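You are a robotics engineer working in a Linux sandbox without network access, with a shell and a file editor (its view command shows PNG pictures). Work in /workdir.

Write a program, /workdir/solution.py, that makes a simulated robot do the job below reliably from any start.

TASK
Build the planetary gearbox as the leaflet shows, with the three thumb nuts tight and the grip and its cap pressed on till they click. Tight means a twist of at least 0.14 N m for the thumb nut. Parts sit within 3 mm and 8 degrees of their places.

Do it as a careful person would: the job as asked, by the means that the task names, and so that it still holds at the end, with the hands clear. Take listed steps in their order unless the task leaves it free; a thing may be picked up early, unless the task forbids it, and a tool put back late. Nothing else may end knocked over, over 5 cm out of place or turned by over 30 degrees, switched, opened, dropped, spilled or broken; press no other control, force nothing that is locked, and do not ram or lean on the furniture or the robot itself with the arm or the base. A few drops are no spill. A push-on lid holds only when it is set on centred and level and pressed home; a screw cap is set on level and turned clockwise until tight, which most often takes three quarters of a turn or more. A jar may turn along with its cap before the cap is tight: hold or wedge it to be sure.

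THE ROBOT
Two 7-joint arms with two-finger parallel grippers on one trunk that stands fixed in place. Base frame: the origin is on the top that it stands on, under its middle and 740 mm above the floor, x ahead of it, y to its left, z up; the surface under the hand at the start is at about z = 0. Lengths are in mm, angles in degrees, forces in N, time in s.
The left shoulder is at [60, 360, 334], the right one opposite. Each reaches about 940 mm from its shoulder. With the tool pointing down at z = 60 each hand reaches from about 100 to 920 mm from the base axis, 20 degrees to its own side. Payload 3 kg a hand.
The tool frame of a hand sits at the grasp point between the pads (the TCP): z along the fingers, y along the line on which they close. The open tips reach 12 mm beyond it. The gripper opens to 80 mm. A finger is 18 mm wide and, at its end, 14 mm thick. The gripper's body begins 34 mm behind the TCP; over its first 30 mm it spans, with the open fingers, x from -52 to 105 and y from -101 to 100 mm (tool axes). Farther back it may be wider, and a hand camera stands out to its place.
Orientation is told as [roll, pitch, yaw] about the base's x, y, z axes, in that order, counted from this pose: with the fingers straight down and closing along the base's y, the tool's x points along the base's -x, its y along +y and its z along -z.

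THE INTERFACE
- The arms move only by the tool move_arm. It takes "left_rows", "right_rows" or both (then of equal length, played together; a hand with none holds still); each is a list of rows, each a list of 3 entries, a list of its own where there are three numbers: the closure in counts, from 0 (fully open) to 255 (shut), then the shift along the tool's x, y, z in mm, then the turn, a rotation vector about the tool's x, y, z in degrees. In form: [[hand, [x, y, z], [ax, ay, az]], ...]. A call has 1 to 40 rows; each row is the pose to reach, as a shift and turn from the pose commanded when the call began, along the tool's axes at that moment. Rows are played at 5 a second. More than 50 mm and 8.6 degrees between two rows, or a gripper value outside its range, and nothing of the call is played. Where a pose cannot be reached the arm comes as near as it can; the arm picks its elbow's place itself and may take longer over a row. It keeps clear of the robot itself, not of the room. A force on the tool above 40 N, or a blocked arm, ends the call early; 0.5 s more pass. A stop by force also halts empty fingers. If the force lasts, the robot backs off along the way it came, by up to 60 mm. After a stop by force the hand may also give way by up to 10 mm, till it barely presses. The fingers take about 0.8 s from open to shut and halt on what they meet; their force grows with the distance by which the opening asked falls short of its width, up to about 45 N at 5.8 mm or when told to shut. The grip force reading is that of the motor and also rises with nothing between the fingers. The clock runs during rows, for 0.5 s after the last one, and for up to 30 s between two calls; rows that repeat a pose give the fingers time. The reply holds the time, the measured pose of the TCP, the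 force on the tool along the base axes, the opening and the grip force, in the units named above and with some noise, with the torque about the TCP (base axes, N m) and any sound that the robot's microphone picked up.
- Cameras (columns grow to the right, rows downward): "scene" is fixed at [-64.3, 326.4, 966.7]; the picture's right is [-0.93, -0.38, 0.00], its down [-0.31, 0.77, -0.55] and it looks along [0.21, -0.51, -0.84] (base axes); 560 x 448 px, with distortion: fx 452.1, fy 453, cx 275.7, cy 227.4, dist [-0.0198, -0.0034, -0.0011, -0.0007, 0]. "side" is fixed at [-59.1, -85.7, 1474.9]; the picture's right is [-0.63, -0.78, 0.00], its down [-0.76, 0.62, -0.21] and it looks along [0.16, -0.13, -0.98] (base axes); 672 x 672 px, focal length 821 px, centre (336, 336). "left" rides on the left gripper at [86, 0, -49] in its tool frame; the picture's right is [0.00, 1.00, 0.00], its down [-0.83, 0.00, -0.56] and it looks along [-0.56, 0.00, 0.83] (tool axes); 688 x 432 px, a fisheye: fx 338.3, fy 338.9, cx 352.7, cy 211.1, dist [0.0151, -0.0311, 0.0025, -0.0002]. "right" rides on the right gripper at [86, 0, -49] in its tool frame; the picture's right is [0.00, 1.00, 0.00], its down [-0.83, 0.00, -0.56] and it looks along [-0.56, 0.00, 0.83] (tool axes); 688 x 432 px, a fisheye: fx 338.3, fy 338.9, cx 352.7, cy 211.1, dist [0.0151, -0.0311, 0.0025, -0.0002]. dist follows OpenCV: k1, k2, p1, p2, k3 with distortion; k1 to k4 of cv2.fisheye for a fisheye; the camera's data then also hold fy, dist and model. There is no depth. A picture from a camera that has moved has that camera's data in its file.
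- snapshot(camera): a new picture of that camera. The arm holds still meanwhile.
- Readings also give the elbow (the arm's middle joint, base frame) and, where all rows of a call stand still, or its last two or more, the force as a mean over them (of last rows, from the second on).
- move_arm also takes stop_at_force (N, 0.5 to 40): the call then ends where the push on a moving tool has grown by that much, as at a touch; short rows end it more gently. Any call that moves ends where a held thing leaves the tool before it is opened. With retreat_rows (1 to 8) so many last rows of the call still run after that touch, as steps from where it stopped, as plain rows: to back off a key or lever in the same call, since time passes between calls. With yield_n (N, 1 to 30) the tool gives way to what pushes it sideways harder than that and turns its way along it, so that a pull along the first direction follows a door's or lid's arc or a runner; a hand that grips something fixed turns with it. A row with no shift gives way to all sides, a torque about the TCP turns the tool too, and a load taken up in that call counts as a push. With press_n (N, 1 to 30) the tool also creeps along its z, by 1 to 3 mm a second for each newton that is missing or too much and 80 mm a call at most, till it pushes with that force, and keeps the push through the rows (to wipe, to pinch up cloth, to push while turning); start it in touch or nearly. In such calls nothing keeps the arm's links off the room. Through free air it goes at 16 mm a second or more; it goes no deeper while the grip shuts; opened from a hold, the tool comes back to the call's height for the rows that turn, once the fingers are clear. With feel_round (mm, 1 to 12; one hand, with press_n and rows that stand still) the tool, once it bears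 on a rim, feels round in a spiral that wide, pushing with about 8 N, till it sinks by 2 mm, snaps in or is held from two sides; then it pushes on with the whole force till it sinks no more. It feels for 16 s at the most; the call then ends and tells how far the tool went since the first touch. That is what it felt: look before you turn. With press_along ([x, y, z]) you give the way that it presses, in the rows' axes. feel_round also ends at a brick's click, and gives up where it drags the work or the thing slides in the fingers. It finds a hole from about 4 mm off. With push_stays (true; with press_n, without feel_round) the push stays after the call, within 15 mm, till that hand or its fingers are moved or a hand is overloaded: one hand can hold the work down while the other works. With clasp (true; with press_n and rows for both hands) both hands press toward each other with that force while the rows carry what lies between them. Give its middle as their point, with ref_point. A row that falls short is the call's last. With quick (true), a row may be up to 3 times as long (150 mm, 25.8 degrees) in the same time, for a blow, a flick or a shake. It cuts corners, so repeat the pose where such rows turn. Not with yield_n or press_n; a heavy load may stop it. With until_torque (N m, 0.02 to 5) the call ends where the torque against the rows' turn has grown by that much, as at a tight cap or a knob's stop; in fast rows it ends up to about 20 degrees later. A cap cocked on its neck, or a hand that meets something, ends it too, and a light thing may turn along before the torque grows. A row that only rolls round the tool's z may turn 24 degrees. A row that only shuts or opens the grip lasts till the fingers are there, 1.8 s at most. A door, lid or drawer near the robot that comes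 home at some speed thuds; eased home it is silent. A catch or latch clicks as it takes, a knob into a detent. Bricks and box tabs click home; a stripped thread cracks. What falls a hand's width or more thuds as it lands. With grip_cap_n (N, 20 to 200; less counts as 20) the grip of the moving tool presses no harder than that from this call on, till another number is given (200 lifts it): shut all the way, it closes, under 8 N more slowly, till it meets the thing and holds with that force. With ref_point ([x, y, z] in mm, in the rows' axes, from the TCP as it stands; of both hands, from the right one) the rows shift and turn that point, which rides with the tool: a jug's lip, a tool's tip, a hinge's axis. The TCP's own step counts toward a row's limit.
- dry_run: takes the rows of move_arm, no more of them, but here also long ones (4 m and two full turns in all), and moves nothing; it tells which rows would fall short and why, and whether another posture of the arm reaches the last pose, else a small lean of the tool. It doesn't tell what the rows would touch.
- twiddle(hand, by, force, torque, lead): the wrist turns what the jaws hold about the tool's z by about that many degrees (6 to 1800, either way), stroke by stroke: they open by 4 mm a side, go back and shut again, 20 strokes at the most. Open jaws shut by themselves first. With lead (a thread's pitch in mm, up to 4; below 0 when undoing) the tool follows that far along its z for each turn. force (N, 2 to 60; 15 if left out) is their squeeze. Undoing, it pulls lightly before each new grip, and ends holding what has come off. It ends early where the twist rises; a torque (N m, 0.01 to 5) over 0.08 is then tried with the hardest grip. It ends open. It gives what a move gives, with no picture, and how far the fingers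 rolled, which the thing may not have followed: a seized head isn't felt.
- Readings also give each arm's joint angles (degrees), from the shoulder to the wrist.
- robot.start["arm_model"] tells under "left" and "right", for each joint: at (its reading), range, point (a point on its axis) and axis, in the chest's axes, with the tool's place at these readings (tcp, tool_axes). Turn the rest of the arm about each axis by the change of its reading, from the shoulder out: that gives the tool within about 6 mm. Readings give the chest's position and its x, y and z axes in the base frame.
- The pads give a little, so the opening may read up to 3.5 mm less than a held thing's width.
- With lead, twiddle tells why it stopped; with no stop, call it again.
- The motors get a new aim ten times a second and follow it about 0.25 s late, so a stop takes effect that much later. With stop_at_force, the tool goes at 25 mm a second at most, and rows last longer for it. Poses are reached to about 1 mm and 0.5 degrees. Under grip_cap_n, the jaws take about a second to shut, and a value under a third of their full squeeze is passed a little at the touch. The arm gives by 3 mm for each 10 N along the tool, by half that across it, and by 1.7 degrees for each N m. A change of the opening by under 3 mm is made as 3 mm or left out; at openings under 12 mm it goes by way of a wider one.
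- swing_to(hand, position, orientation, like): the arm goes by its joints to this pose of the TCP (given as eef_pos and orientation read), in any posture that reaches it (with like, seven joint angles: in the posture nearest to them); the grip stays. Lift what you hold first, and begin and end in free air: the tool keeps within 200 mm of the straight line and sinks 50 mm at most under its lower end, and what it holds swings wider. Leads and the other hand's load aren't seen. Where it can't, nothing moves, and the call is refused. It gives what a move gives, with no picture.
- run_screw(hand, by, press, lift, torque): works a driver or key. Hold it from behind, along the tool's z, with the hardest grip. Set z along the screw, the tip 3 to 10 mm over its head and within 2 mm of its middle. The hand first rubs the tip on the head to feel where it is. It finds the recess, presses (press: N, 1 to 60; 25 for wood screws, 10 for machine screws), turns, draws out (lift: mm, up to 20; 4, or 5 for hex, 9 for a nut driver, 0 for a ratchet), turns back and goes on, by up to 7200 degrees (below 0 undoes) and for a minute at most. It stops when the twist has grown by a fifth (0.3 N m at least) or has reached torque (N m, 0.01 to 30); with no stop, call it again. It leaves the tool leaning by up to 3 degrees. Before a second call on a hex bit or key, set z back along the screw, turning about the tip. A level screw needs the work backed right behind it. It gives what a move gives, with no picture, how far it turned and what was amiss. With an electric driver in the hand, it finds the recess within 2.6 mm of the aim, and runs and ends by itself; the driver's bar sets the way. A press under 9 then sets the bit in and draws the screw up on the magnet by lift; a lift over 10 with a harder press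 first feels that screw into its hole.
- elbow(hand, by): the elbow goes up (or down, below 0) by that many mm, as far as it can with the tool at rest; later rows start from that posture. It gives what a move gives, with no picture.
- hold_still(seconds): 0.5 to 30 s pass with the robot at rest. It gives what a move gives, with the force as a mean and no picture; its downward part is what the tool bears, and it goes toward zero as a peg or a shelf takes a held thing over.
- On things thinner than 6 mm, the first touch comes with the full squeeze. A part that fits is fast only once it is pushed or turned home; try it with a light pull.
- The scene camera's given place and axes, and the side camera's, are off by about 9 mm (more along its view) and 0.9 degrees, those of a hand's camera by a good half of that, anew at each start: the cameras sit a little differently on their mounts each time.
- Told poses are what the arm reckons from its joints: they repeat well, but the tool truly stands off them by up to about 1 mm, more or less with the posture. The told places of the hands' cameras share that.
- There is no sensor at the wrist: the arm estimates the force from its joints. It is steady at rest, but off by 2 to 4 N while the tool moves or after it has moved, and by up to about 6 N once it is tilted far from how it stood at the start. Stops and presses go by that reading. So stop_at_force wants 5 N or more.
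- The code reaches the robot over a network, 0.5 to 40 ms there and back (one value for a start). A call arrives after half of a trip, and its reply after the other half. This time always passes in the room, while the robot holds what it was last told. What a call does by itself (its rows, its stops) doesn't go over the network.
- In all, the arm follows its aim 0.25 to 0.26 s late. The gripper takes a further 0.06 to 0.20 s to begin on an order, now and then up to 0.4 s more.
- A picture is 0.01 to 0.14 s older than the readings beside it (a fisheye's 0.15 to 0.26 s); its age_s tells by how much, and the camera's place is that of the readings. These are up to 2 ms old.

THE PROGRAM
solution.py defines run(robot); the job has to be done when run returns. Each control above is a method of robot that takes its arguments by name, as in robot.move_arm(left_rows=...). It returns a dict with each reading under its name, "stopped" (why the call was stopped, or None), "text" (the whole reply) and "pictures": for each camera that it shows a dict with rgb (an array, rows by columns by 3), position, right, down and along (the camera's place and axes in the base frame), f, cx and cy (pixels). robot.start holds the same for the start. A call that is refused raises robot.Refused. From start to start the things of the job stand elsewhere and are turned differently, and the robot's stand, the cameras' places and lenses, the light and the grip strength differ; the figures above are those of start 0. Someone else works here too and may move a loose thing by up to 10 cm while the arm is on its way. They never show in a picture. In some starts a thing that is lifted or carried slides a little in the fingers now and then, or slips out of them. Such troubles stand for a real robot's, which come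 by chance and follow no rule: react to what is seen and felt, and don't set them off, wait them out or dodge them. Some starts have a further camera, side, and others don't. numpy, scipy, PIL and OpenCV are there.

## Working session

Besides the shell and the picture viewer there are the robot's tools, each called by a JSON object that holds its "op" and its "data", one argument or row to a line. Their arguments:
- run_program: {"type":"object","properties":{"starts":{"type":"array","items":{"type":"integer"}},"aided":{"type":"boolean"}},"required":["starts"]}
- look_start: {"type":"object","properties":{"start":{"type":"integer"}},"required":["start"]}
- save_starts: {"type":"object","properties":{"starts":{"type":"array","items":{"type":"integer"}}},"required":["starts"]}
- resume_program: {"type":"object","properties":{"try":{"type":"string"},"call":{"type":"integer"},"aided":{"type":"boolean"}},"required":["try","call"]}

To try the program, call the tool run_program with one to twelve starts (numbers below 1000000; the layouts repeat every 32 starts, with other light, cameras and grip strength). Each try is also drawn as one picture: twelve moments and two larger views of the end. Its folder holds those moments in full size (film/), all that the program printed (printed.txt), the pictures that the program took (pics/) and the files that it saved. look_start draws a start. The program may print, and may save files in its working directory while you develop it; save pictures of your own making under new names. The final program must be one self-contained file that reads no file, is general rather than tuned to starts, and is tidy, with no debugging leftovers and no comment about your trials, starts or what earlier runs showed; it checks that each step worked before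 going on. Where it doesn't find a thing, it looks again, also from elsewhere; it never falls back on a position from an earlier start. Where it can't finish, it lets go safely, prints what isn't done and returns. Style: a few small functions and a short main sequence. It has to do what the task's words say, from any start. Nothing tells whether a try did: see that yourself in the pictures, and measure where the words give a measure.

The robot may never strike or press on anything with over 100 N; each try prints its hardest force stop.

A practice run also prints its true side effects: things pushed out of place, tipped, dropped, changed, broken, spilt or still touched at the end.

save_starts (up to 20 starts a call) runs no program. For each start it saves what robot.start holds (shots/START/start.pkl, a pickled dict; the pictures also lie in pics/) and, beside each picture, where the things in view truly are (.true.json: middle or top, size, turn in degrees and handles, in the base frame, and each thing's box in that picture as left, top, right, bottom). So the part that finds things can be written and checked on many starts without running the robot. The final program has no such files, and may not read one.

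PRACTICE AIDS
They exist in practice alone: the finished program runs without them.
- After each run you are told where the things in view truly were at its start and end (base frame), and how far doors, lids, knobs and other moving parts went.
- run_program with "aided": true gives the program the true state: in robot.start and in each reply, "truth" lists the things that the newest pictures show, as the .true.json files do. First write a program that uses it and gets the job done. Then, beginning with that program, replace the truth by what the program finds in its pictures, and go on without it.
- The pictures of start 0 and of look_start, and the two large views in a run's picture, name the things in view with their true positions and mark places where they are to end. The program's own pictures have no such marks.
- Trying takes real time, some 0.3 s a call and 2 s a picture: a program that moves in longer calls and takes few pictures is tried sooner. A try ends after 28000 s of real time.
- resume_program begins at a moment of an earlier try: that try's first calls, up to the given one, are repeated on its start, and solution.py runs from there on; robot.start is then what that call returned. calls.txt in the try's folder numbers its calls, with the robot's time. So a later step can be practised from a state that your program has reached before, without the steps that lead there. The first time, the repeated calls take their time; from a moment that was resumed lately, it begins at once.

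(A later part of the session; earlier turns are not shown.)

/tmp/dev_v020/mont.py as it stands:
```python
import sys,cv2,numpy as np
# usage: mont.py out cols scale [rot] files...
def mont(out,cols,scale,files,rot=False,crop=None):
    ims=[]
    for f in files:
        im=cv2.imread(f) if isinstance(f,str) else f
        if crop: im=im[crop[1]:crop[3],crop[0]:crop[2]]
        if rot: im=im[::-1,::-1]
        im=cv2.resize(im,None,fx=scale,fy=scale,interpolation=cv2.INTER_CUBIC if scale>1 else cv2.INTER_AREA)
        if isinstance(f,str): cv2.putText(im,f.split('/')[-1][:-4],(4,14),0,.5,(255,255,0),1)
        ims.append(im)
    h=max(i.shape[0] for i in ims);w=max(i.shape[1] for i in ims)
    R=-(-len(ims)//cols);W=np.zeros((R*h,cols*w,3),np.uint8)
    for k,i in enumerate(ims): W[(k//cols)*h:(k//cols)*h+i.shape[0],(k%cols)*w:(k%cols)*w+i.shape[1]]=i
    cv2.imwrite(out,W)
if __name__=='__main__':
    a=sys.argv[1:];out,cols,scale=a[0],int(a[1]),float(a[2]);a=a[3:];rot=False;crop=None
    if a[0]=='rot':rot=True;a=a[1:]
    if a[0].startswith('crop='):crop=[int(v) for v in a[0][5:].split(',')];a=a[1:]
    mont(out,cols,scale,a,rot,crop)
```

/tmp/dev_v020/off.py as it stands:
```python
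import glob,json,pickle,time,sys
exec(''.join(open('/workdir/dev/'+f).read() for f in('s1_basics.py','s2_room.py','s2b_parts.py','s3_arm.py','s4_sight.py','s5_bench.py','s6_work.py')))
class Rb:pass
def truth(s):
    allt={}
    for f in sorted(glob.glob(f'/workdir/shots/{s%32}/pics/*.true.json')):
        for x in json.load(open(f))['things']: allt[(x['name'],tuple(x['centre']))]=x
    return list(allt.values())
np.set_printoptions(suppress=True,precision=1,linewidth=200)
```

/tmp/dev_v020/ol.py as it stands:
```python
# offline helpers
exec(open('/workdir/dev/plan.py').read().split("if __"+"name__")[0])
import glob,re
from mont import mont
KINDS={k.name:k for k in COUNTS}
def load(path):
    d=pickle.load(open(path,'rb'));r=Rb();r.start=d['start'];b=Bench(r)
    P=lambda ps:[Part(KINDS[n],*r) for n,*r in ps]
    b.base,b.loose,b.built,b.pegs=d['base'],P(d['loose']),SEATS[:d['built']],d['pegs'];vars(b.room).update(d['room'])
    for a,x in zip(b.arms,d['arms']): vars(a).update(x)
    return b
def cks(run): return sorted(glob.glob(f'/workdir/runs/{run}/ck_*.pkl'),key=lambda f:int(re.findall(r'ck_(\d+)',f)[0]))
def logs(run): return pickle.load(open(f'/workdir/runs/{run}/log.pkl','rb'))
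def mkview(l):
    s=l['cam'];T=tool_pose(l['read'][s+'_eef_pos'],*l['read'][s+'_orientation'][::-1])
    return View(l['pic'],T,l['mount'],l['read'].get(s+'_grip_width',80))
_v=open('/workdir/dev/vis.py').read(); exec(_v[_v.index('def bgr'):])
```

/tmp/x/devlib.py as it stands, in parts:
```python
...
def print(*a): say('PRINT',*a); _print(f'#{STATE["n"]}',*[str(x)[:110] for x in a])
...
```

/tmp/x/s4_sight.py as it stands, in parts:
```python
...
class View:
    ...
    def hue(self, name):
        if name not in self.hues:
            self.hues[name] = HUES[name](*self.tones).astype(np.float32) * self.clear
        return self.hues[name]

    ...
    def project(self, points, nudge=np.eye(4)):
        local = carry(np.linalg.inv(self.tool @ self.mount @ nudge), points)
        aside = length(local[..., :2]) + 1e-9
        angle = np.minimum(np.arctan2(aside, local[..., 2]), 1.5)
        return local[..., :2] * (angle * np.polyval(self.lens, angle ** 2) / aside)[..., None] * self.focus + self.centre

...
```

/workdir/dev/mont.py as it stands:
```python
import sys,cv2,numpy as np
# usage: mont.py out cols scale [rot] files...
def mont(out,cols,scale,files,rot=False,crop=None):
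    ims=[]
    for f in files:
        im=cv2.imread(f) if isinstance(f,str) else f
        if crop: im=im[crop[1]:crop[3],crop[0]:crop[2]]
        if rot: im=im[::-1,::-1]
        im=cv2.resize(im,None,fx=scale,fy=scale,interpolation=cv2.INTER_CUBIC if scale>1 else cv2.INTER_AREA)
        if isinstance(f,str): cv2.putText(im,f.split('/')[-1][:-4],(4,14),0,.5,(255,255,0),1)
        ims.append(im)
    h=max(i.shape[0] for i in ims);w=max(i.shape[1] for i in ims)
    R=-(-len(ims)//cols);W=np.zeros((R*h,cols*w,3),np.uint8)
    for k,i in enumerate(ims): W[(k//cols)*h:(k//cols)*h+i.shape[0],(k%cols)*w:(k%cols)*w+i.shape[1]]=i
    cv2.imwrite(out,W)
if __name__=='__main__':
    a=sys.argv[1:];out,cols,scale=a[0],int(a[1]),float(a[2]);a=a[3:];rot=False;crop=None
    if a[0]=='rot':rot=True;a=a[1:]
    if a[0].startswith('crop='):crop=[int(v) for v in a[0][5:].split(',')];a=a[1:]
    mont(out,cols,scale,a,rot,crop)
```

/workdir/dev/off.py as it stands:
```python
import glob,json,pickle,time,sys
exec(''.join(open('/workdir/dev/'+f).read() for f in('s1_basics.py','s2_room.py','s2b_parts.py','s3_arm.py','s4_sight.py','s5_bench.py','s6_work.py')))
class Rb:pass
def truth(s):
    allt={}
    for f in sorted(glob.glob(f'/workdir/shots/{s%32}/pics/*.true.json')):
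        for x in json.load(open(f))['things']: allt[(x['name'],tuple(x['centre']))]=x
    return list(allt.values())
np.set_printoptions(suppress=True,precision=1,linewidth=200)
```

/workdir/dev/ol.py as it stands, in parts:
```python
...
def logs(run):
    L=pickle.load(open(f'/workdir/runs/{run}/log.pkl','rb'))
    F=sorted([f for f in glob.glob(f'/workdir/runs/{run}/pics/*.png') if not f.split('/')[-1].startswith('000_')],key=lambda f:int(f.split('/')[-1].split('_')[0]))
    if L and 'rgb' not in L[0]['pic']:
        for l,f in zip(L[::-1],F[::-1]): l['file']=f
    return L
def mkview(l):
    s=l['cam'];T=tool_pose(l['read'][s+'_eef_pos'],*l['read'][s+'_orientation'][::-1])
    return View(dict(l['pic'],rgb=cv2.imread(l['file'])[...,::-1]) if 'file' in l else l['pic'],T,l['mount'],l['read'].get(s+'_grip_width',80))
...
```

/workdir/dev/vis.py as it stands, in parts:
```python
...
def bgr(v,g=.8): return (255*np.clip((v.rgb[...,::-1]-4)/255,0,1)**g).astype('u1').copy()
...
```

{"op": "run_program", "data": {
  "starts": [215,216,217,214],
  "aided": true
}}

```text
start 215: the program ran to its end; ended at 2854 s after 2220 calls; force stops 0; side effects: none; picture: runs/032_start215/film.png
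truly, at the start (base frame, mm): skate bearing middle [232.0, -149.0, 19.0], turned -87.0 degrees; skate bearing middle [234.0, -185.0, 19.0], turned -87.0 degrees; skate bearing middle [236.0, -221.0, 19.0], turned -87.0 degrees; skate bearing middle [238.0, -257.0, 19.0], turned -87.0 degrees; sun gear middle [334.0, -269.0, 23.0], turned 57.0 degrees; planet gear middle [425.0, -338.0, 12.0], turned -56.0 degrees; planet gear middle [145.0, -151.0, 12.0], turned -130.0 degrees; planet gear middle [459.0, -170.0, 12.0], turned 49.0 degrees; ring gear middle [166.0, 101.0, 8.0], turned 71.0 degrees; three-armed bridge middle [371.0, 364.0, 13.0], turned 26.0 degrees; thumb nut middle [474.0, 123.0, 7.0], turned -44.0 degrees; thumb nut middle [389.0, 258.0, 7.0], turned -110.0 degrees; thumb nut middle [315.0, 234.0, 7.0], turned 90.0 degrees; hand grip middle [363.0, -128.0, 18.0], turned -161.0 degrees; centre cap middle [293.0, -188.0, 8.0], turned -140.0 degrees; gearbox leaflet middle [624.0, -6.0, 133.0], turned -89.0 degrees
truly, at the end (base frame, mm): skate bearing middle [305.0, 151.0, 11.0], turned 120.0 degrees; skate bearing middle [234.0, -185.0, 19.0], turned -87.0 degrees; skate bearing middle [236.0, -221.0, 19.0], turned -87.0 degrees; skate bearing middle [238.0, -257.0, 19.0], turned -87.0 degrees; sun gear middle [370.0, -175.0, 23.0], turned -140.0 degrees; planet gear middle [425.0, -338.0, 12.0], turned -56.0 degrees; planet gear middle [145.0, -151.0, 12.0], turned -130.0 degrees; planet gear middle [392.0, 149.0, 12.0], turned -135.0 degrees; ring gear middle [166.0, 101.0, 8.0], turned 71.0 degrees; three-armed bridge middle [404.0, 359.0, 13.0], turned 91.0 degrees; thumb nut middle [179.0, -65.0, 7.0], turned -133.0 degrees; thumb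 nut middle [389.0, 258.0, 7.0], turned -110.0 degrees; thumb nut middle [315.0, 234.0, 7.0], turned 90.0 degrees; hand grip middle [728.0, -313.0, 24.0], turned 88.0 degrees; centre cap middle [441.0, 483.0, 8.0], turned 144.0 degrees; bearing holder middle [235.0, -203.0, 10.0], turned -87.0 degrees
#287 thumb nut 92a 180a | 91a 0
#458 cap 89a 180a | 91a 0
#643 planet gear 90a 180a | 89a 0
#1275 grip stopped (right hand): the held thing left the tool 51a stopped (right hand): the held thing left the tool no grip is to be seen no grip is to be seen no grip is to be seen no grip is to be seen no grip is to be seen no grip is to be seen
#1458 sun gear 119a 180a | 118a 0
#1725 bridge 77a the fingers did not close on the bridge 77a the fingers did not close on the bridge 77a 180a | 76a 0
#2218 bearing none |

start 216: the program ran to its end; ended at 1946 s after 1402 calls; force stops 0; side effects: none; picture: runs/032_start216/film.png
truly, at the start (base frame, mm): skate bearing middle [117.0, -157.0, 19.0], turned -58.0 degrees; skate bearing middle [137.0, -187.0, 19.0], turned -58.0 degrees; skate bearing middle [156.0, -218.0, 19.0], turned -58.0 degrees; skate bearing middle [175.0, -248.0, 19.0], turned -58.0 degrees; sun gear middle [159.0, -73.0, 23.0], turned -105.0 degrees; planet gear middle [483.0, -11.0, 12.0], turned -175.0 degrees; planet gear middle [344.0, -121.0, 12.0], turned -105.0 degrees; planet gear middle [538.0, -378.0, 12.0], turned 95.0 degrees; ring gear middle [240.0, 240.0, 8.0], turned 121.0 degrees; three-armed bridge middle [436.0, 103.0, 13.0], turned 86.0 degrees; thumb nut middle [551.0, 326.0, 7.0], turned 24.0 degrees; thumb nut middle [397.0, 354.0, 7.0], turned 131.0 degrees; thumb nut middle [431.0, 205.0, 7.0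], turned 162.0 degrees; hand grip middle [479.0, -280.0, 18.0], turned 41.0 degrees; centre cap middle [343.0, -220.0, 8.0], turned 98.0 degrees; gearbox leaflet middle [631.0, 7.0, 133.0], turned -87.0 degrees
truly, at the end (base frame, mm): skate bearing middle [399.0, -284.0, 11.0], turned 90.0 degrees; skate bearing middle [137.0, -187.0, 19.0], turned -58.0 degrees; skate bearing middle [156.0, -218.0, 19.0], turned -58.0 degrees; skate bearing middle [175.0, -248.0, 19.0], turned -58.0 degrees; sun gear middle [209.0, -115.0, 23.0], turned 103.0 degrees; planet gear middle [483.0, -11.0, 12.0], turned -175.0 degrees; planet gear middle [370.0, -168.0, 12.0], turned 10.0 degrees; planet gear middle [538.0, -378.0, 12.0], turned 95.0 degrees; ring gear middle [240.0, 240.0, 8.0], turned 121.0 degrees; three-armed bridge middle [85.0, 19.0, 13.0], turned -179.0 degrees; thumb nut middle [551.0, 326.0, 7.0], turned 24.0 degrees; thumb nut middle [397.0, 354.0, 7.0], turned 131.0 degrees; thumb nut middle [273.0, -188.0, 7.0], turned 164.0 degrees; hand grip middle [418.0, -429.0, 18.0], turned -51.0 degrees; centre cap middle [371.0, 173.0, 8.0], turned -27.0 degrees; bearing holder middle [146.0, -203.0, 10.0], turned -58.0 degrees
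#281 thumb nut the thumb nut has left the fingers 0 stopped in row 5 (right hand): the held thing left 0 92a | 0
#535 cap 92a 180a | 25a 89a 0
#708 planet gear 180a | 180a 90a 0
#929 grip 51a 180a | 90a 51a 0
#1113 sun gear 119a 180a | 119a 0
#1232 bridge 0 0 |
#1402 bearing 0 |

start 217: the program ran to its end; ended at 2352 s after 1764 calls; force stops 0; side effects: none; picture: runs/032_start217/film.png
truly, at the start (base frame, mm): skate bearing middle [252.0, -200.0, 19.0], turned -59.0 degrees; skate bearing middle [270.0, -231.0, 19.0], turned -59.0 degrees; skate bearing middle [288.0, -262.0, 19.0], turned -59.0 degrees; skate bearing middle [307.0, -293.0, 19.0], turned -59.0 degrees; sun gear middle [479.0, -188.0, 23.0], turned -7.0 degrees; planet gear middle [463.0, -55.0, 12.0], turned -109.0 degrees; planet gear middle [186.0, 24.0, 12.0], turned 169.0 degrees; planet gear middle [176.0, -52.0, 12.0], turned -150.0 degrees; ring gear middle [233.0, 179.0, 8.0], turned 126.0 degrees; three-armed bridge middle [467.0, 81.0, 13.0], turned 7.0 degrees; thumb nut middle [501.0, 182.0, 7.0], turned 8.0 degrees; thumb nut middle [212.0, 324.0, 7.0], turned -30.0 degrees; thumb nut middle [431.0, 350.0, 7.0], turned -109.0 degrees; hand grip middle [404.0, -163.0, 18.0], turned -118.0 degrees; centre cap middle [360.0, -368.0, 8.0], turned 92.0 degrees; gearbox leaflet middle [634.0, 0.0, 133.0], turned -90.0 degrees
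truly, at the end (base frame, mm): skate bearing middle [441.0, -158.0, 11.0], turned -180.0 degrees; skate bearing middle [270.0, -231.0, 19.0], turned -59.0 degrees; skate bearing middle [288.0, -262.0, 19.0], turned -59.0 degrees; skate bearing middle [307.0, -293.0, 19.0], turned -59.0 degrees; sun gear middle [419.0, -380.0, 23.0], turned -91.0 degrees; planet gear middle [223.0, -115.0, 12.0], turned -165.0 degrees; planet gear middle [186.0, 24.0, 12.0], turned 169.0 degrees; planet gear middle [176.0, -52.0, 12.0], turned -150.0 degrees; ring gear middle [233.0, 179.0, 8.0], turned 126.0 degrees; three-armed bridge middle [437.0, 158.0, 13.0], turned 32.0 degrees; thumb nut middle [393.0, 173.0, 7.0], turned -128.0 degrees; thumb nut middle [212.0, 324.0, 7.0], turned -30.0 degrees; thumb nut middle [431.0, 350.0, 7.0], turned -109.0 degrees; hand grip middle [369.0, -165.0, 18.0], turned -176.0 degrees; centre cap middle [442.0, 484.0, 8.0], turned 130.0 degrees
#286 thumb nut 89a 180a | 92a 0
#510 cap 90a the cap is not between the fingers 91a 180a | 91a 0
#737 planet gear 90a 180a | 180a 90a 0
#907 grip 51a 180a | 90a 0
#1095 sun gear 119a 180a | 120a 0
#1379 bridge 90a 180a | 180a 76a 0
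#1764 bearing none |

start 214: the program ran to its end; ended at 2335 s after 1717 calls; force stops 0; side effects: none; picture: runs/032_start214/film.png
truly, at the start (base frame, mm): skate bearing middle [353.0, -288.0, 19.0], turned -109.0 degrees; skate bearing middle [341.0, -322.0, 19.0], turned -109.0 degrees; skate bearing middle [330.0, -356.0, 19.0], turned -109.0 degrees; skate bearing middle [318.0, -390.0, 19.0], turned -109.0 degrees; sun gear middle [445.0, -267.0, 23.0], turned 77.0 degrees; planet gear middle [372.0, -480.0, 12.0], turned -166.0 degrees; planet gear middle [202.0, -138.0, 12.0], turned 168.0 degrees; planet gear middle [504.0, -374.0, 12.0], turned -57.0 degrees; ring gear middle [305.0, 127.0, 8.0], turned -87.0 degrees; three-armed bridge middle [464.0, 85.0, 13.0], turned 104.0 degrees; thumb nut middle [122.0, 62.0, 7.0], turned -22.0 degrees; thumb nut middle [323.0, 328.0, 7.0], turned 49.0 degrees; thumb nut middle [505.0, 182.0, 7.0], turned -98.0 degrees; hand grip middle [239.0, -482.0, 18.0], turned -52.0 degrees; centre cap middle [456.0, -52.0, 8.0], turned 139.0 degrees; gearbox leaflet middle [634.0, -100.0, 133.0], turned -90.0 degrees
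truly, at the end (base frame, mm): skate bearing middle [438.0, 24.0, 4.0], turned -98.0 degrees; skate bearing middle [341.0, -322.0, 19.0], turned -109.0 degrees; skate bearing middle [330.0, -356.0, 19.0], turned -109.0 degrees; skate bearing middle [318.0, -390.0, 19.0], turned -109.0 degrees; sun gear middle [157.0, 104.0, 23.0], turned -148.0 degrees; planet gear middle [372.0, -480.0, 12.0], turned -166.0 degrees; planet gear middle [441.0, 145.0, 12.0], turned -66.0 degrees; planet gear middle [504.0, -374.0, 12.0], turned -57.0 degrees; ring gear middle [305.0, 127.0, 8.0], turned -87.0 degrees; three-armed bridge middle [398.0, 76.0, 22.0], turned -123.0 degrees; thumb nut middle [200.0, -44.0, 7.0], turned 45.0 degrees; thumb nut middle [323.0, 328.0, 7.0], turned 49.0 degrees; thumb nut middle [505.0, 182.0, 7.0], turned -98.0 degrees; hand grip middle [467.0, -501.0, 18.0], turned -48.0 degrees; centre cap middle [203.0, 26.0, 8.0], turned -105.0 degrees; gearbox leaflet middle [634.0, -100.0, 133.0], turned -90.0 degrees
#295 thumb nut 91a 180a | 90a 0
#480 cap 90a 180a | 91a 0
#762 planet gear 90a 180a | 180a 180a 90a 0
#942 grip 51a 180a | 89a 0
#1142 sun gear 119a 180a | 119a 0
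#1498 bridge 76a the fingers did not close on the bridge 76a the fingers did not close on the bridge 76a 166a | the fingers did not close on the bridge 166a the fingers did not close on the bridge 167a the fingers did not close on the bridge 167a the fingers did not close on the bridge 167a the fingers did not close on the bridge 167a the fingers did not close on the bridge
#1711 bearing 0 |
```

```bash
cd /workdir; for s in 215 216 217 214; do echo == $s; awk '/tumble bearing/{f=1} f' runs/032_start$s/out.txt | grep "EXAMINE\|PLAN\|TROUBLE" | cut -c1-170 | head -8; done; echo; awk '/tumble bridge/{f=1} /tumble bearing/{f=0} f' runs/032_start214/out.txt | grep -v "fit examine\|swing\|picture" | cut -c1-200 | sed -n 12,60p
```

```text
== 215
PLAN bearing [ 231.17 -149.55   15.  ] 0.90 left cost 3.1 lean 0 open 34 suits True
EXAMINE bearing [298.38 147.31   3.5 ] tilt 0 score 0.99 low 0.0 TRUE [('skate bearing', [299.0, 147.0, 4.0], 0)]
PLAN bearing [298.38 147.31   0.  ] 0.99 right cost 29.5 lean 48 open 34 suits False
EXAMINE bearing [305.  152.6  16. ] tilt 79 score 0.44 low 4.5 TRUE [('skate bearing', [305.0, 151.0, 11.0], 90)]
EXAMINE bearing [143.35 299.78  18.5 ] tilt 0 score 0.00 low 15.0 TRUE []
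EXAMINE bearing [337.51 -87.5   18.5 ] tilt 0 score 0.04 low 15.0 TRUE []
EXAMINE bearing [371.31 354.67  18.5 ] tilt 0 score 0.17 low 15.0 TRUE [('three-armed bridge', [404.0, 359.0, 13.0], 0)]
EXAMINE bearing [ 37.43 464.57  51.51] tilt 85 score 0.60 low 40.3 TRUE []
== 216
PLAN bearing [ 117.5  -156.22   15.  ] 0.99 left cost 3.8 lean 0 open 34 suits True
EXAMINE bearing [202.25 -20.65   3.5 ] tilt 0 score 0.96 low 0.0 TRUE [('skate bearing', [202.0, -21.0, 4.0], 0)]
PLAN bearing [202.25 -20.65   0.  ] 0.96 right cost 29.8 lean 48 open 34 suits False
EXAMINE bearing [ 417.86 -432.72    3.5 ] tilt 0 score 0.08 low 0.0 TRUE [('hand grip', [418.0, -429.0, 18.0], 0)]
EXAMINE bearing [ 413.52 -432.8     3.5 ] tilt 0 score 0.08 low -0.0 TRUE [('hand grip', [418.0, -429.0, 18.0], 0)]
EXAMINE bearing [ 401.68 -284.62   19.24] tilt 84 score 0.56 low 7.9 TRUE [('skate bearing', [399.0, -284.0, 11.0], 90)]
EXAMINE bearing [ 176.83 -248.25   18.5 ] tilt 0 score 0.88 low 15.0 TRUE [('skate bearing', [156.0, -218.0, 19.0], 0), ('skate bearing', [175.0, -248.0, 19.0], 0)]
== 217
PLAN bearing [ 255.25 -200.56   15.  ] 0.66 left cost 3.1 lean 0 open 34 suits True
EXAMINE bearing [ 443.11 -163.64    3.5 ] tilt 0 score 0.94 low -0.0 TRUE [('skate bearing', [443.0, -164.0, 4.0], 0)]
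PLAN bearing [ 443.11 -163.64   -0.  ] 0.94 left cost 29.0 lean -24 open 34 suits False
EXAMINE bearing [ 369.21 -171.55    3.5 ] tilt 0 score 0.07 low 0.0 TRUE [('hand grip', [369.0, -165.0, 18.0], 0)]
EXAMINE bearing [ 369.12 -160.89    3.5 ] tilt 0 score 0.06 low -0.0 TRUE [('hand grip', [369.0, -165.0, 18.0], 0)]
EXAMINE bearing [ 364.29 -160.41    3.5 ] tilt 0 score 0.07 low 0.0 TRUE [('hand grip', [369.0, -165.0, 18.0], 0)]
EXAMINE bearing [ 439.41 -154.57   19.35] tilt 83 score 0.50 low 8.0 TRUE [('skate bearing', [441.0, -158.0, 11.0], 90)]
EXAMINE bearing [ -858.18 -6198.5  -6300.45] tilt 53 score 0.37 low -6311.3 TRUE []
== 214
EXAMINE bearing [366.71  94.03  18.5 ] tilt 0 score 0.31 low 15.0 TRUE [('three-armed bridge', [399.0, 80.0, 22.0], 168)]
EXAMINE bearing [ 79.6  253.03  18.5 ] tilt 0 score 0.00 low 15.0 TRUE []
EXAMINE bearing [1251.14 -318.56   18.5 ] tilt 0 score 0.00 low 15.0 TRUE []
EXAMINE bearing [164.34 346.06  18.5 ] tilt 0 score 0.00 low 15.0 TRUE []
EXAMINE bearing [ 463.78 -494.19    3.5 ] tilt 0 score 0.12 low 0.0 TRUE [('hand grip', [467.0, -501.0, 18.0], 0)]
EXAMINE bearing [ 353.84 -286.34   18.5 ] tilt 0 score 0.94 low 15.0 TRUE [('skate bearing', [353.0, -288.0, 19.0], 0), ('skate bearing', [341.0, -322.0, 19.0], 0)]
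PLAN bearing [ 353.84 -286.34   15.  ] 0.94 left cost 3.2 lean 0 open 34 suits True
EXAMINE bearing [446.06  45.66   3.5 ] tilt 0 score 0.97 low -0.0 TRUE [('skate bearing', [446.0, 45.0, 4.0], 180)]

#1178 r move_ grip t1665.0 [399.0, 84.7, 57.6] [-0.1, 69.2, 119.8] F [-1.3, -1.9, 3.4] Mz 0.39 w 25.8 
#1179 r move_ retreat t1667.0 [384.2, 110.4, 149.8] [0.1, 69.0, 120.0] F [-1.0, -2.4, 1.1] Mz 0.11 w 25.8 
EXAMINE bridge [418.4   52.57  29.95] tilt 76 score 0.96 low -0.1 TRUE [('three-armed bridge', [420.0, 50.0, 40.0], 76)]
PLAN bridge [424.68  41.61  26.87] 0.96 left cost 8.5 lean 60 open 26.6 suits False
#1199 l move_ grip t1691.5 [421.4, 359.9, 657.4] [0.0, 0.1, 0.1] F [-2.5, 0.4, -1.4] Mz 0.09 w 26.9 
#1206 l move_ pick_up t1700.6 [431.9, 28.6, 102.4] [0.0, 60.0, -60.0] F [-1.0, -0.6, -0.8] Mz 0.03 w 26.9 
#1207 l move_ pick_up stop_at_force=10 t1703.5 [417.9, 53.4, 63.4] [0.0, 60.0, -60.0] F [-1.9, 0.0, -1.6] Mz -0.22 w 26.9 
   fit pick_up bridge at [425.07  42.37  26.12] yaw 37.9 tilt [-27.93  48.15] moved [ 0.4   0.76 -0.75] in tool [-38.9    0.77   7.39] share [0.97 0.92]
#1210 l move_ grip t1706.0 [417.9, 53.3, 63.5] [0.0, 60.0, -60.1] F [-2.1, 0.4, -1.6] Mz -0.21 w 21.1 
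#1211 l move_ grip t1707.5 [417.9, 53.3, 63.4] [0.0, 60.0, -60.1] F [-2.0, 0.3, -1.7] Mz -0.22 w 26.9 
TROUBLE the fingers did not close on the bridge
#1212 l move_ retreat t1709.5 [432.2, 28.7, 153.9] [0.0, 59.9, -60.1] F [-2.0, -0.4, -3.1] Mz -0.24 w 26.9 
EXAMINE bridge [417.69  52.11  29.8 ] tilt 76 score 0.98 low -0.3 TRUE [('three-armed bridge', [419.0, 50.0, 40.0], 76)]
PLAN bridge [423.92  41.12  26.75] 0.98 left cost 8.8 lean 54 open 26.6 suits False
#1234 l move_ grip t1738.8 [421.5, 359.7, 657.1] [0.2, 0.1, -0.1] F [-1.0, 0.9, -2.0] Mz -0.08 w 26.9 
#1241 l move_ pick_up t1748.2 [430.4, 30.3, 102.7] [0.1, 54.0, -60.4] F [-3.2, -1.5, -1.6] Mz -0.35 w 26.9 
#1242 l move_ pick_up stop_at_force=10 t1751.1 [417.4, 52.7, 63.7] [0.0, 54.0, -60.4] F [-2.1, -1.0, -2.3] Mz -0.25 w 26.9 
   fit pick_up bridge at [424.53  42.01  26.6 ] yaw -60.6 tilt [-27.53  48.41] moved [ 0.6   0.89 -0.15] in tool [-37.63   0.88  11.67] share [0.96 0.99]
#1245 l move_ grip t1753.6 [417.4, 52.6, 63.8] [0.0, 54.0, -60.4] F [-1.9, -0.9, -2.4] Mz -0.2 w 21.1 
#1246 l move_ grip t1754.9 [417.4, 52.6, 63.8] [0.0, 54.0, -60.4] F [-1.9, -0.7, -2.1] Mz -0.23 w 26.2 
TROUBLE the fingers did not close on the bridge
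#1247 l move_ retreat t1756.8 [429.9, 30.4, 154.3] [0.0, 53.9, -60.4] F [-3.4, -1.1, -2.1] Mz -0.45 w 26.2 
EXAMINE bridge [417.13  51.59  30.  ] tilt 76 score 0.97 low -0.0 TRUE [('three-armed bridge', [419.0, 49.0, 40.0], 76)]
PLAN bridge [423.34  40.59  26.94] 0.97 right cost 9.0 lean -15 open 26.6 suits False
#1269 r move_ grip t1786.5 [384.6, 34.2, 100.3] [0.2, 0.2, 149.8] F [0.1, 0.5, 0.2] Mz -0.08 w 25.8 
#1274 r move_ pick_up t1790.3 [418.7, 47.5, 102.7] [0.0, -14.9, 119.4] F [-0.2, 0.2, -0.7] Mz 0.0 w 25.8 
#1275 r move_ pick_up stop_at_force=10 t1792.8 [414.8, 54.3, 63.9] [0.0, -14.9, 119.3] F [1.3, 1.1, -0.1] Mz 0.05 w 25.8 
   fit pick_up bridge at [423.15  41.57  26.45] yaw -60.9 tilt [-27.22  48.58] moved [-0.19  0.98 -0.48] in tool [24.24 -1.1  32.4 ] share [0.97 0.88]
#1278 r move_ grip t1795.3 [414.8, 54.2, 63.9] [0.0, -14.9, 119.3] F [1.2, 1.1, 0.0] Mz 0.05 w 15.0 
   fit pick_up bridge at [422.05  46.09  26.45] yaw -60.7 tilt [-27.39  48.48] moved [-1.1   4.52  0.  ] in tool [19.92 -2.35 33.55] share [0.33]
#1281 r move_ retreat t1799.1 [419.4, 48.2, 155.3] [0.0, -14.8, 119.4] F [-0.1, 0.6, -0.8] Mz -0.14 w 15.0 
#1301 r move_ put_down stop_at_force=10 t1820.3 [383.3, 93.6, 37.2] [-0.2, 66.0, 150.0] F [-1.5, -3.2, 2.8] Mz 0.41 w 15.0 
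#1302 r move_ put_down stop_at_force=6 t1822.3 [383.2, 93.3, 30.5] [-0.2, 66.0, 150.0] F [-1.7, -2.2, 2.2] Mz 0.36 w 15.0 
#1303 r move_ grip t1823.6 [383.2, 93.3, 30.4] [-0.2, 66.0, 150.0] F [-1.7, -2.2, 2.5] Mz 0.36 w 26.9 
#1304 r move_ retreat t1825.5 [357.7, 107.7, 123.0] [-0.1, 65.9, 150.0] F [-2.7, -2.8, 0.8] Mz 0.3 w 26.9 
EXAMINE bridge [405.72  80.15  20.12] tilt 166 score 0.97 low -0.2 TRUE [('three-armed bridge', [397.0, 85.0, 23.0], 166)]
PLAN bridge [408.42  78.58  32.74] 0.97 left cost 36.6 lean 48 open 26.6 suits False
#1324 l move_ grip t1851.1 [421.8, 359.9, 657.0] [0.0, 0.1, 0.1] F [-0.7, 0.2, -2.6] Mz -0.09 w 26.2 
#1331 l move_ pick_up t1860.3 [407.1, 79.4, 62.5] [0.0, 48.0, -29.9] F [-3.9, 0.0, -3.3] Mz -0.17 w 26.2 
#1332 l move_ pick_up stop_at_force=10 t1863.2 [386.2, 91.4, 22.0] [0.0, 48.0, -29.9] F [-3.7, 0.1, -2.3] Mz -0.29 w 26.2 
   fit pick_up bridge at [408.89  79.12  31.69] yaw 150.0 tilt [-11.87   6.93] moved [ 0.48  0.54 -1.05] in tool [-10.25   0.76 -25.42] share [0.99 0.92]
#1335 l move_ grip t1865.7 [386.3, 91.3, 22.4] [0.0, 47.9, -29.9] F [-3.5, -0.1, -1.8] Mz -0.3 w 17.7 
#1336 l move_ grip t1867.0 [386.3, 91.3, 22.4] [0.0, 47.9, -29.9] F [-3.4, -0.1, -2.4] Mz -0.3 w 26.9 
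TROUBLE the fingers did not close on the bridge
#1337 l move_ retreat t1869.0 [406.6, 79.4, 113.1] [0.0, 47.9, -29.9] F [-3.7, 1.1, -4.3] Mz -0.27 w 26.9 
EXAMINE bridge [406.77  79.24  19.45] tilt 166 score 0.96 low -0.8 TRUE [('three-armed bridge', [397.0, 84.0, 23.0], 167)]
PLAN bridge [409.38  77.69  32.09] 0.96 right cost 36.6 lean 48 open 26.6 suits False
#1357 r move_ grip t1894.4 [422.1, -360.0, 656.9] [-0.1, 0.1, -0.1] F [0.9, 0.0, -1.6] Mz -0.08 w 26.9 
#1364 r move_ pick_up t1903.3 [408.0, 78.9, 61.5] [-0.2, 48.0, -30.1] F [0.7, 2.9, 0.9] Mz 0.17 w 26.9 
```

```bash
cd /workdir/dev; for s in 215 216 217; do grep -B60 "EXAMINE bearing.*, 90)" ../runs/032_start$s/out.txt | grep "picture" | head -0; awk '/picture/{a=b;b=c;c=$1} /EXAMINE bearing.*, 90\)/{print a,b,c}' ../runs/032_start$s/out.txt; done; awk '/tumble grip/{f=1} /tumble sun/{f=0} f' ../runs/032_start215/out.txt | grep -v "fit examine\|picture" | cut -c1-170 | grep -B3 -A1 "TROUBLE stopped" | cut -c1-230; sed -n '/^def bgr/,$p' vis.py
```

```text
#1806 #1811 #1817
#1379 #1384 #1390
#1526 #1531 #1537
#660 r swing put_down t925.0 [422.0, -126.9, 170.1] [12.4, 52.0, -27.1] F [-4.3, -4.8, -1.3] Mz -0.69 w 45.3 
#661 r swing put_down t927.1 [489.5, -248.6, 168.8] [42.0, 15.5, 25.0] F [-3.0, -3.7, -1.6] Mz -0.36 w 45.3 
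#662 r swing put_down t929.2 [525.4, -384.7, 172.1] [31.1, -17.0, 63.4] F [-2.0, -3.8, -1.3] Mz -0.19 w 0.0 {'stopped': 'stopped (right hand): the held thing left the too
TROUBLE stopped (right hand): the held thing left the tool; the commanded pose is now the measured one
#663 r swing close_ups t932.0 [467.8, -390.8, 183.2] [0.0, 0.3, 29.9] F [2.0, -1.8, -2.0] Mz -0.39 w 0.0 
--
   fit pick_up grip at [ 511.16 -312.26    8.56] yaw 165.3 tilt [-13.42  42.46] moved [ 0.74 -2.    0.  ] in tool [22.19  0.97 15.55] share [0.68]
#699 r move_ retreat t978.8 [508.4, -303.5, 100.7] [0.0, -14.8, 112.8] F [-0.2, -2.1, -2.6] Mz -0.36 w 45.5 
#700 r swing put_down t983.6 [633.5, -471.9, 478.9] [-34.6, -5.5, 103.3] F [0.3, -3.7, 5.3] Mz -0.29 w 0.0 {'stopped': 'stopped (right hand): the held thing left the tool
TROUBLE stopped (right hand): the held thing left the tool; the commanded pose is now the measured one
#701 r swing close_ups t985.8 [627.2, -504.3, 325.0] [-12.2, -11.3, 65.7] F [0.9, -0.6, -1.8] Mz -0.15 w 0.0 
def bgr(v,g=.8): return (255*np.clip((v.rgb[...,::-1]-4)/255,0,1)**g).astype('u1').copy()
NAMES={'skate bearing':BEARING,'sun gear':SUN,'planet gear':PLANET,'ring gear':RING,'three-armed bridge':BRIDGE,'thumb nut':NUT,'hand grip':GRIP,'centre cap':CAP}
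def draw(im,v,kind,pose,col=(0,255,0),k=1):
    pts,_=outline(v,kind.solids,pose)
    for q in v.project(carry(pose,pts)): cv2.circle(im,tuple(((q+.5)*k-.5).round().astype(int).tolist()),0,col,-1)
def closeup(v,kind,pose,size=300,text=''):
    pts,_=outline(v,kind.solids,pose);px=v.project(carry(pose,pts));px=px[(px>0).all(1)&(px<[688,432]).all(1)]
    if not len(px): px=np.array([[0,0],[688,432]])
    c=(px.min(0)+px.max(0))/2;h=max(np.ptp(px,axis=0))/2+14;k=size/(2*h)
    M=np.array([[k,0,size/2-k*c[0]],[0,k,size/2-k*c[1]]]);im=cv2.warpAffine(bgr(v),M,(size,size),flags=cv2.INTER_CUBIC)
    for q in px: cv2.circle(im,tuple((M@[*q,1]).round().astype(int).tolist()),0,(0,255,0),-1)
    cv2.putText(im,text,(2,12),0,.42,(255,255,0));return im
```

View /workdir/runs/032_start215/film.png

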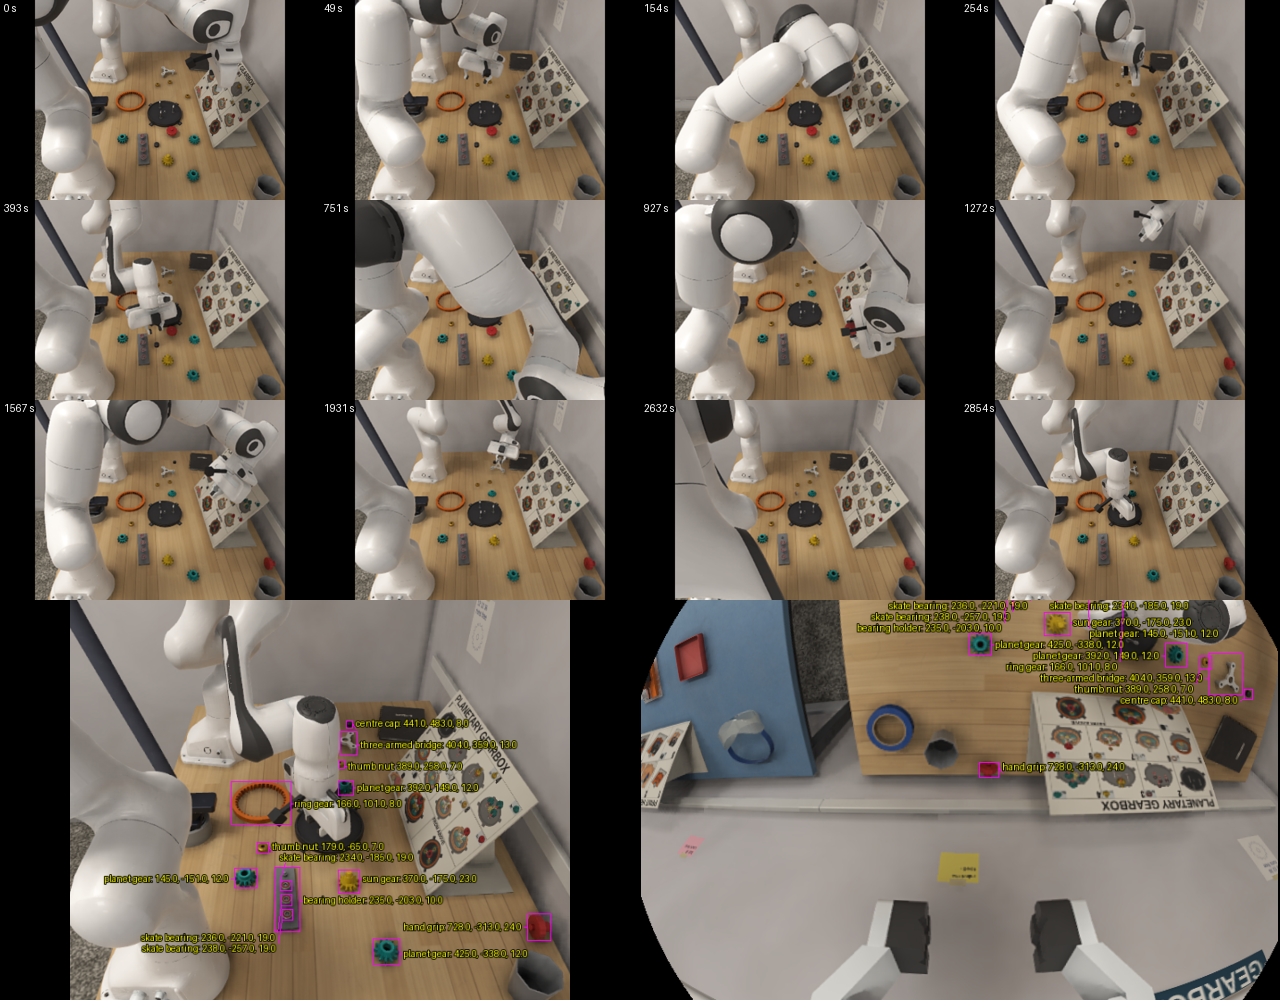

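```bash
cd /workdir/dev; cat > t41.py <<'E'
import glob,re,numpy as np,sys
rows=[]
for f in sorted(glob.glob(f'/workdir/runs/{sys.argv[1]}*/out.txt')):
    cur=[];last=None
    for l in open(f):
        m=re.match(r'#(\d+) \w (\w+) (\w+).* t([\d.]+) \[([^\]]*)\]',l)
        if not m: continue
        p=np.array(eval(m[5]));t=float(m[4])
        if m[2]=='swing' and m[3] in('insert','put_down'):
            if not cur: cur=[last]
            cur.append((p,t,m[3],m[1]))
        elif cur:
            P=np.array([c[0] for c in cur]);rows.append((cur[1][2],len(cur)-1,P[:,2].max(),np.linalg.norm(np.diff(P,axis=0),axis=1).sum(),cur[-1][1]-cur[0][1],f.split('/')[3],cur[1][3]));cur=[]
        last=(p,t)
for who in('insert','put_down'):
    R=[r for r in rows if r[0]==who];A=np.array([r[1:5] for r in R])
    print(who,len(R),'pct 25,50,75,90,97,100 of hops,zmax,path,time');print(np.percentile(A,[25,50,75,90,97,100],axis=0).round().T)
    for r in sorted(R,key=lambda r:-r[2])[:5]: print('  ',r)
E
python3 t41.py 030; python3 t41.py 032; cat > t42.py <<'E'
exec(open('/workdir/dev/ol.py').read())
ims=[]
for run,ns in (('032_start215',(1806,1811,1817)),('032_start216',(1379,1384,1390)),('032_start217',(1526,1531,1537))):
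    L=logs(run)
    for n in ns:
        l=min(L,key=lambda l:abs(l['n']-n));v=mkview(l);t=[t for t in l['truth'] if 'skate' in t['name'] and t.get('tilt')==90][0]
        c=v.project(np.array(t['centre'])).astype(int);sl=np.s_[c[1]-40:c[1]+40,c[0]-40:c[0]+40]
        ims+=[np.vstack([bgr(v)[sl],np.dstack([(255*v.hue('pink')).astype('u1')]*3)[sl]])]
mont('/tmp/a.png',9,2.2,ims)
E
python3 t42.py
```

```text
insert 181 pct 25,50,75,90,97,100 of hops,zmax,path,time
[[1.000e+00 1.000e+00 2.000e+00 3.000e+00 4.000e+00 4.000e+00]
 [9.400e+01 1.140e+02 1.320e+02 1.430e+02 1.680e+02 5.670e+02]
 [1.880e+02 2.400e+02 3.160e+02 4.020e+02 5.620e+02 1.477e+03]
 [2.000e+00 3.000e+00 4.000e+00 5.000e+00 7.000e+00 9.000e+00]]
   ('insert', 4, np.float64(567.3), np.float64(1477.1292094845858), 8.5, '030_start206', '276')
   ('insert', 3, np.float64(389.3), np.float64(1091.2651562018898), 9.0, '030_start198', '647')
   ('insert', 2, np.float64(186.0), np.float64(446.56759242098735), 5.100000000000023, '030_start198', '460')
   ('insert', 4, np.float64(182.0), np.float64(613.4074926597989), 7.199999999999989, '030_start206', '407')
   ('insert', 2, np.float64(171.7), np.float64(162.43286055309517), 4.0, '030_start205', '440')
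put_down 20 pct 25,50,75,90,97,100 of hops,zmax,path,time
[[1.000e+00 2.000e+00 3.000e+00 4.000e+00 4.000e+00 4.000e+00]
 [9.800e+01 1.120e+02 2.610e+02 5.440e+02 7.910e+02 8.630e+02]
 [2.020e+02 2.480e+02 6.030e+02 1.633e+03 2.050e+03 2.445e+03]
 [3.000e+00 4.000e+00 8.000e+00 1.400e+01 1.500e+01 1.600e+01]]
   ('put_down', 4, np.float64(862.7), np.float64(2445.295102467201), 15.700000000000045, '030_start196', '554')
   ('put_down', 4, np.float64(736.3), np.float64(1751.856717936219), 14.299999999999955, '030_start195', '648')
   ('put_down', 4, np.float64(522.5), np.float64(1619.8065391710604), 13.599999999999966, '030_start198', '249')
   ('put_down', 3, np.float64(368.8), np.float64(782.6650639690395), 8.100000000000023, '030_start198', '292')
   ('put_down', 4, np.float64(335.0), np.float64(1199.9514387813247), 10.5, '030_start207', '642')
insert 0 pct 25,50,75,90,97,100 of hops,zmax,path,timeTraceback (most recent call last):
  File "/workdir/dev/t41.py", line 17, in <module>
    print(who,len(R),'pct 25,50,75,90,97,100 of hops,zmax,path,time');print(np.percentile(A,[25,50,75,90,97,100],axis=0).round().T)
                                                                            ~~~~~~~~~~~~~^^^^^^^^^^^^^^^^^^^^^^^^^^^^^^^
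    return _quantile_unchecked(
        a, q, axis, out, overwrite_input, method, keepdims, weights)
    return _ureduce(a,
                    func=_quantile_ureduce_func,
    ...<5 lines>...
                    overwrite_input=overwrite_input,
                    method=method)
    r = func(a, **kwargs)
    result = _quantile(arr,
                       quantiles=q,
    ...<2 lines>...
                       out=out,
                       weights=wgt)
    slices_having_nans = np.isnan(arr[-1, ...])
                                  ~~~^^^^^^^^^
IndexError: index -1 is out of bounds for axis 0 with size 0
```

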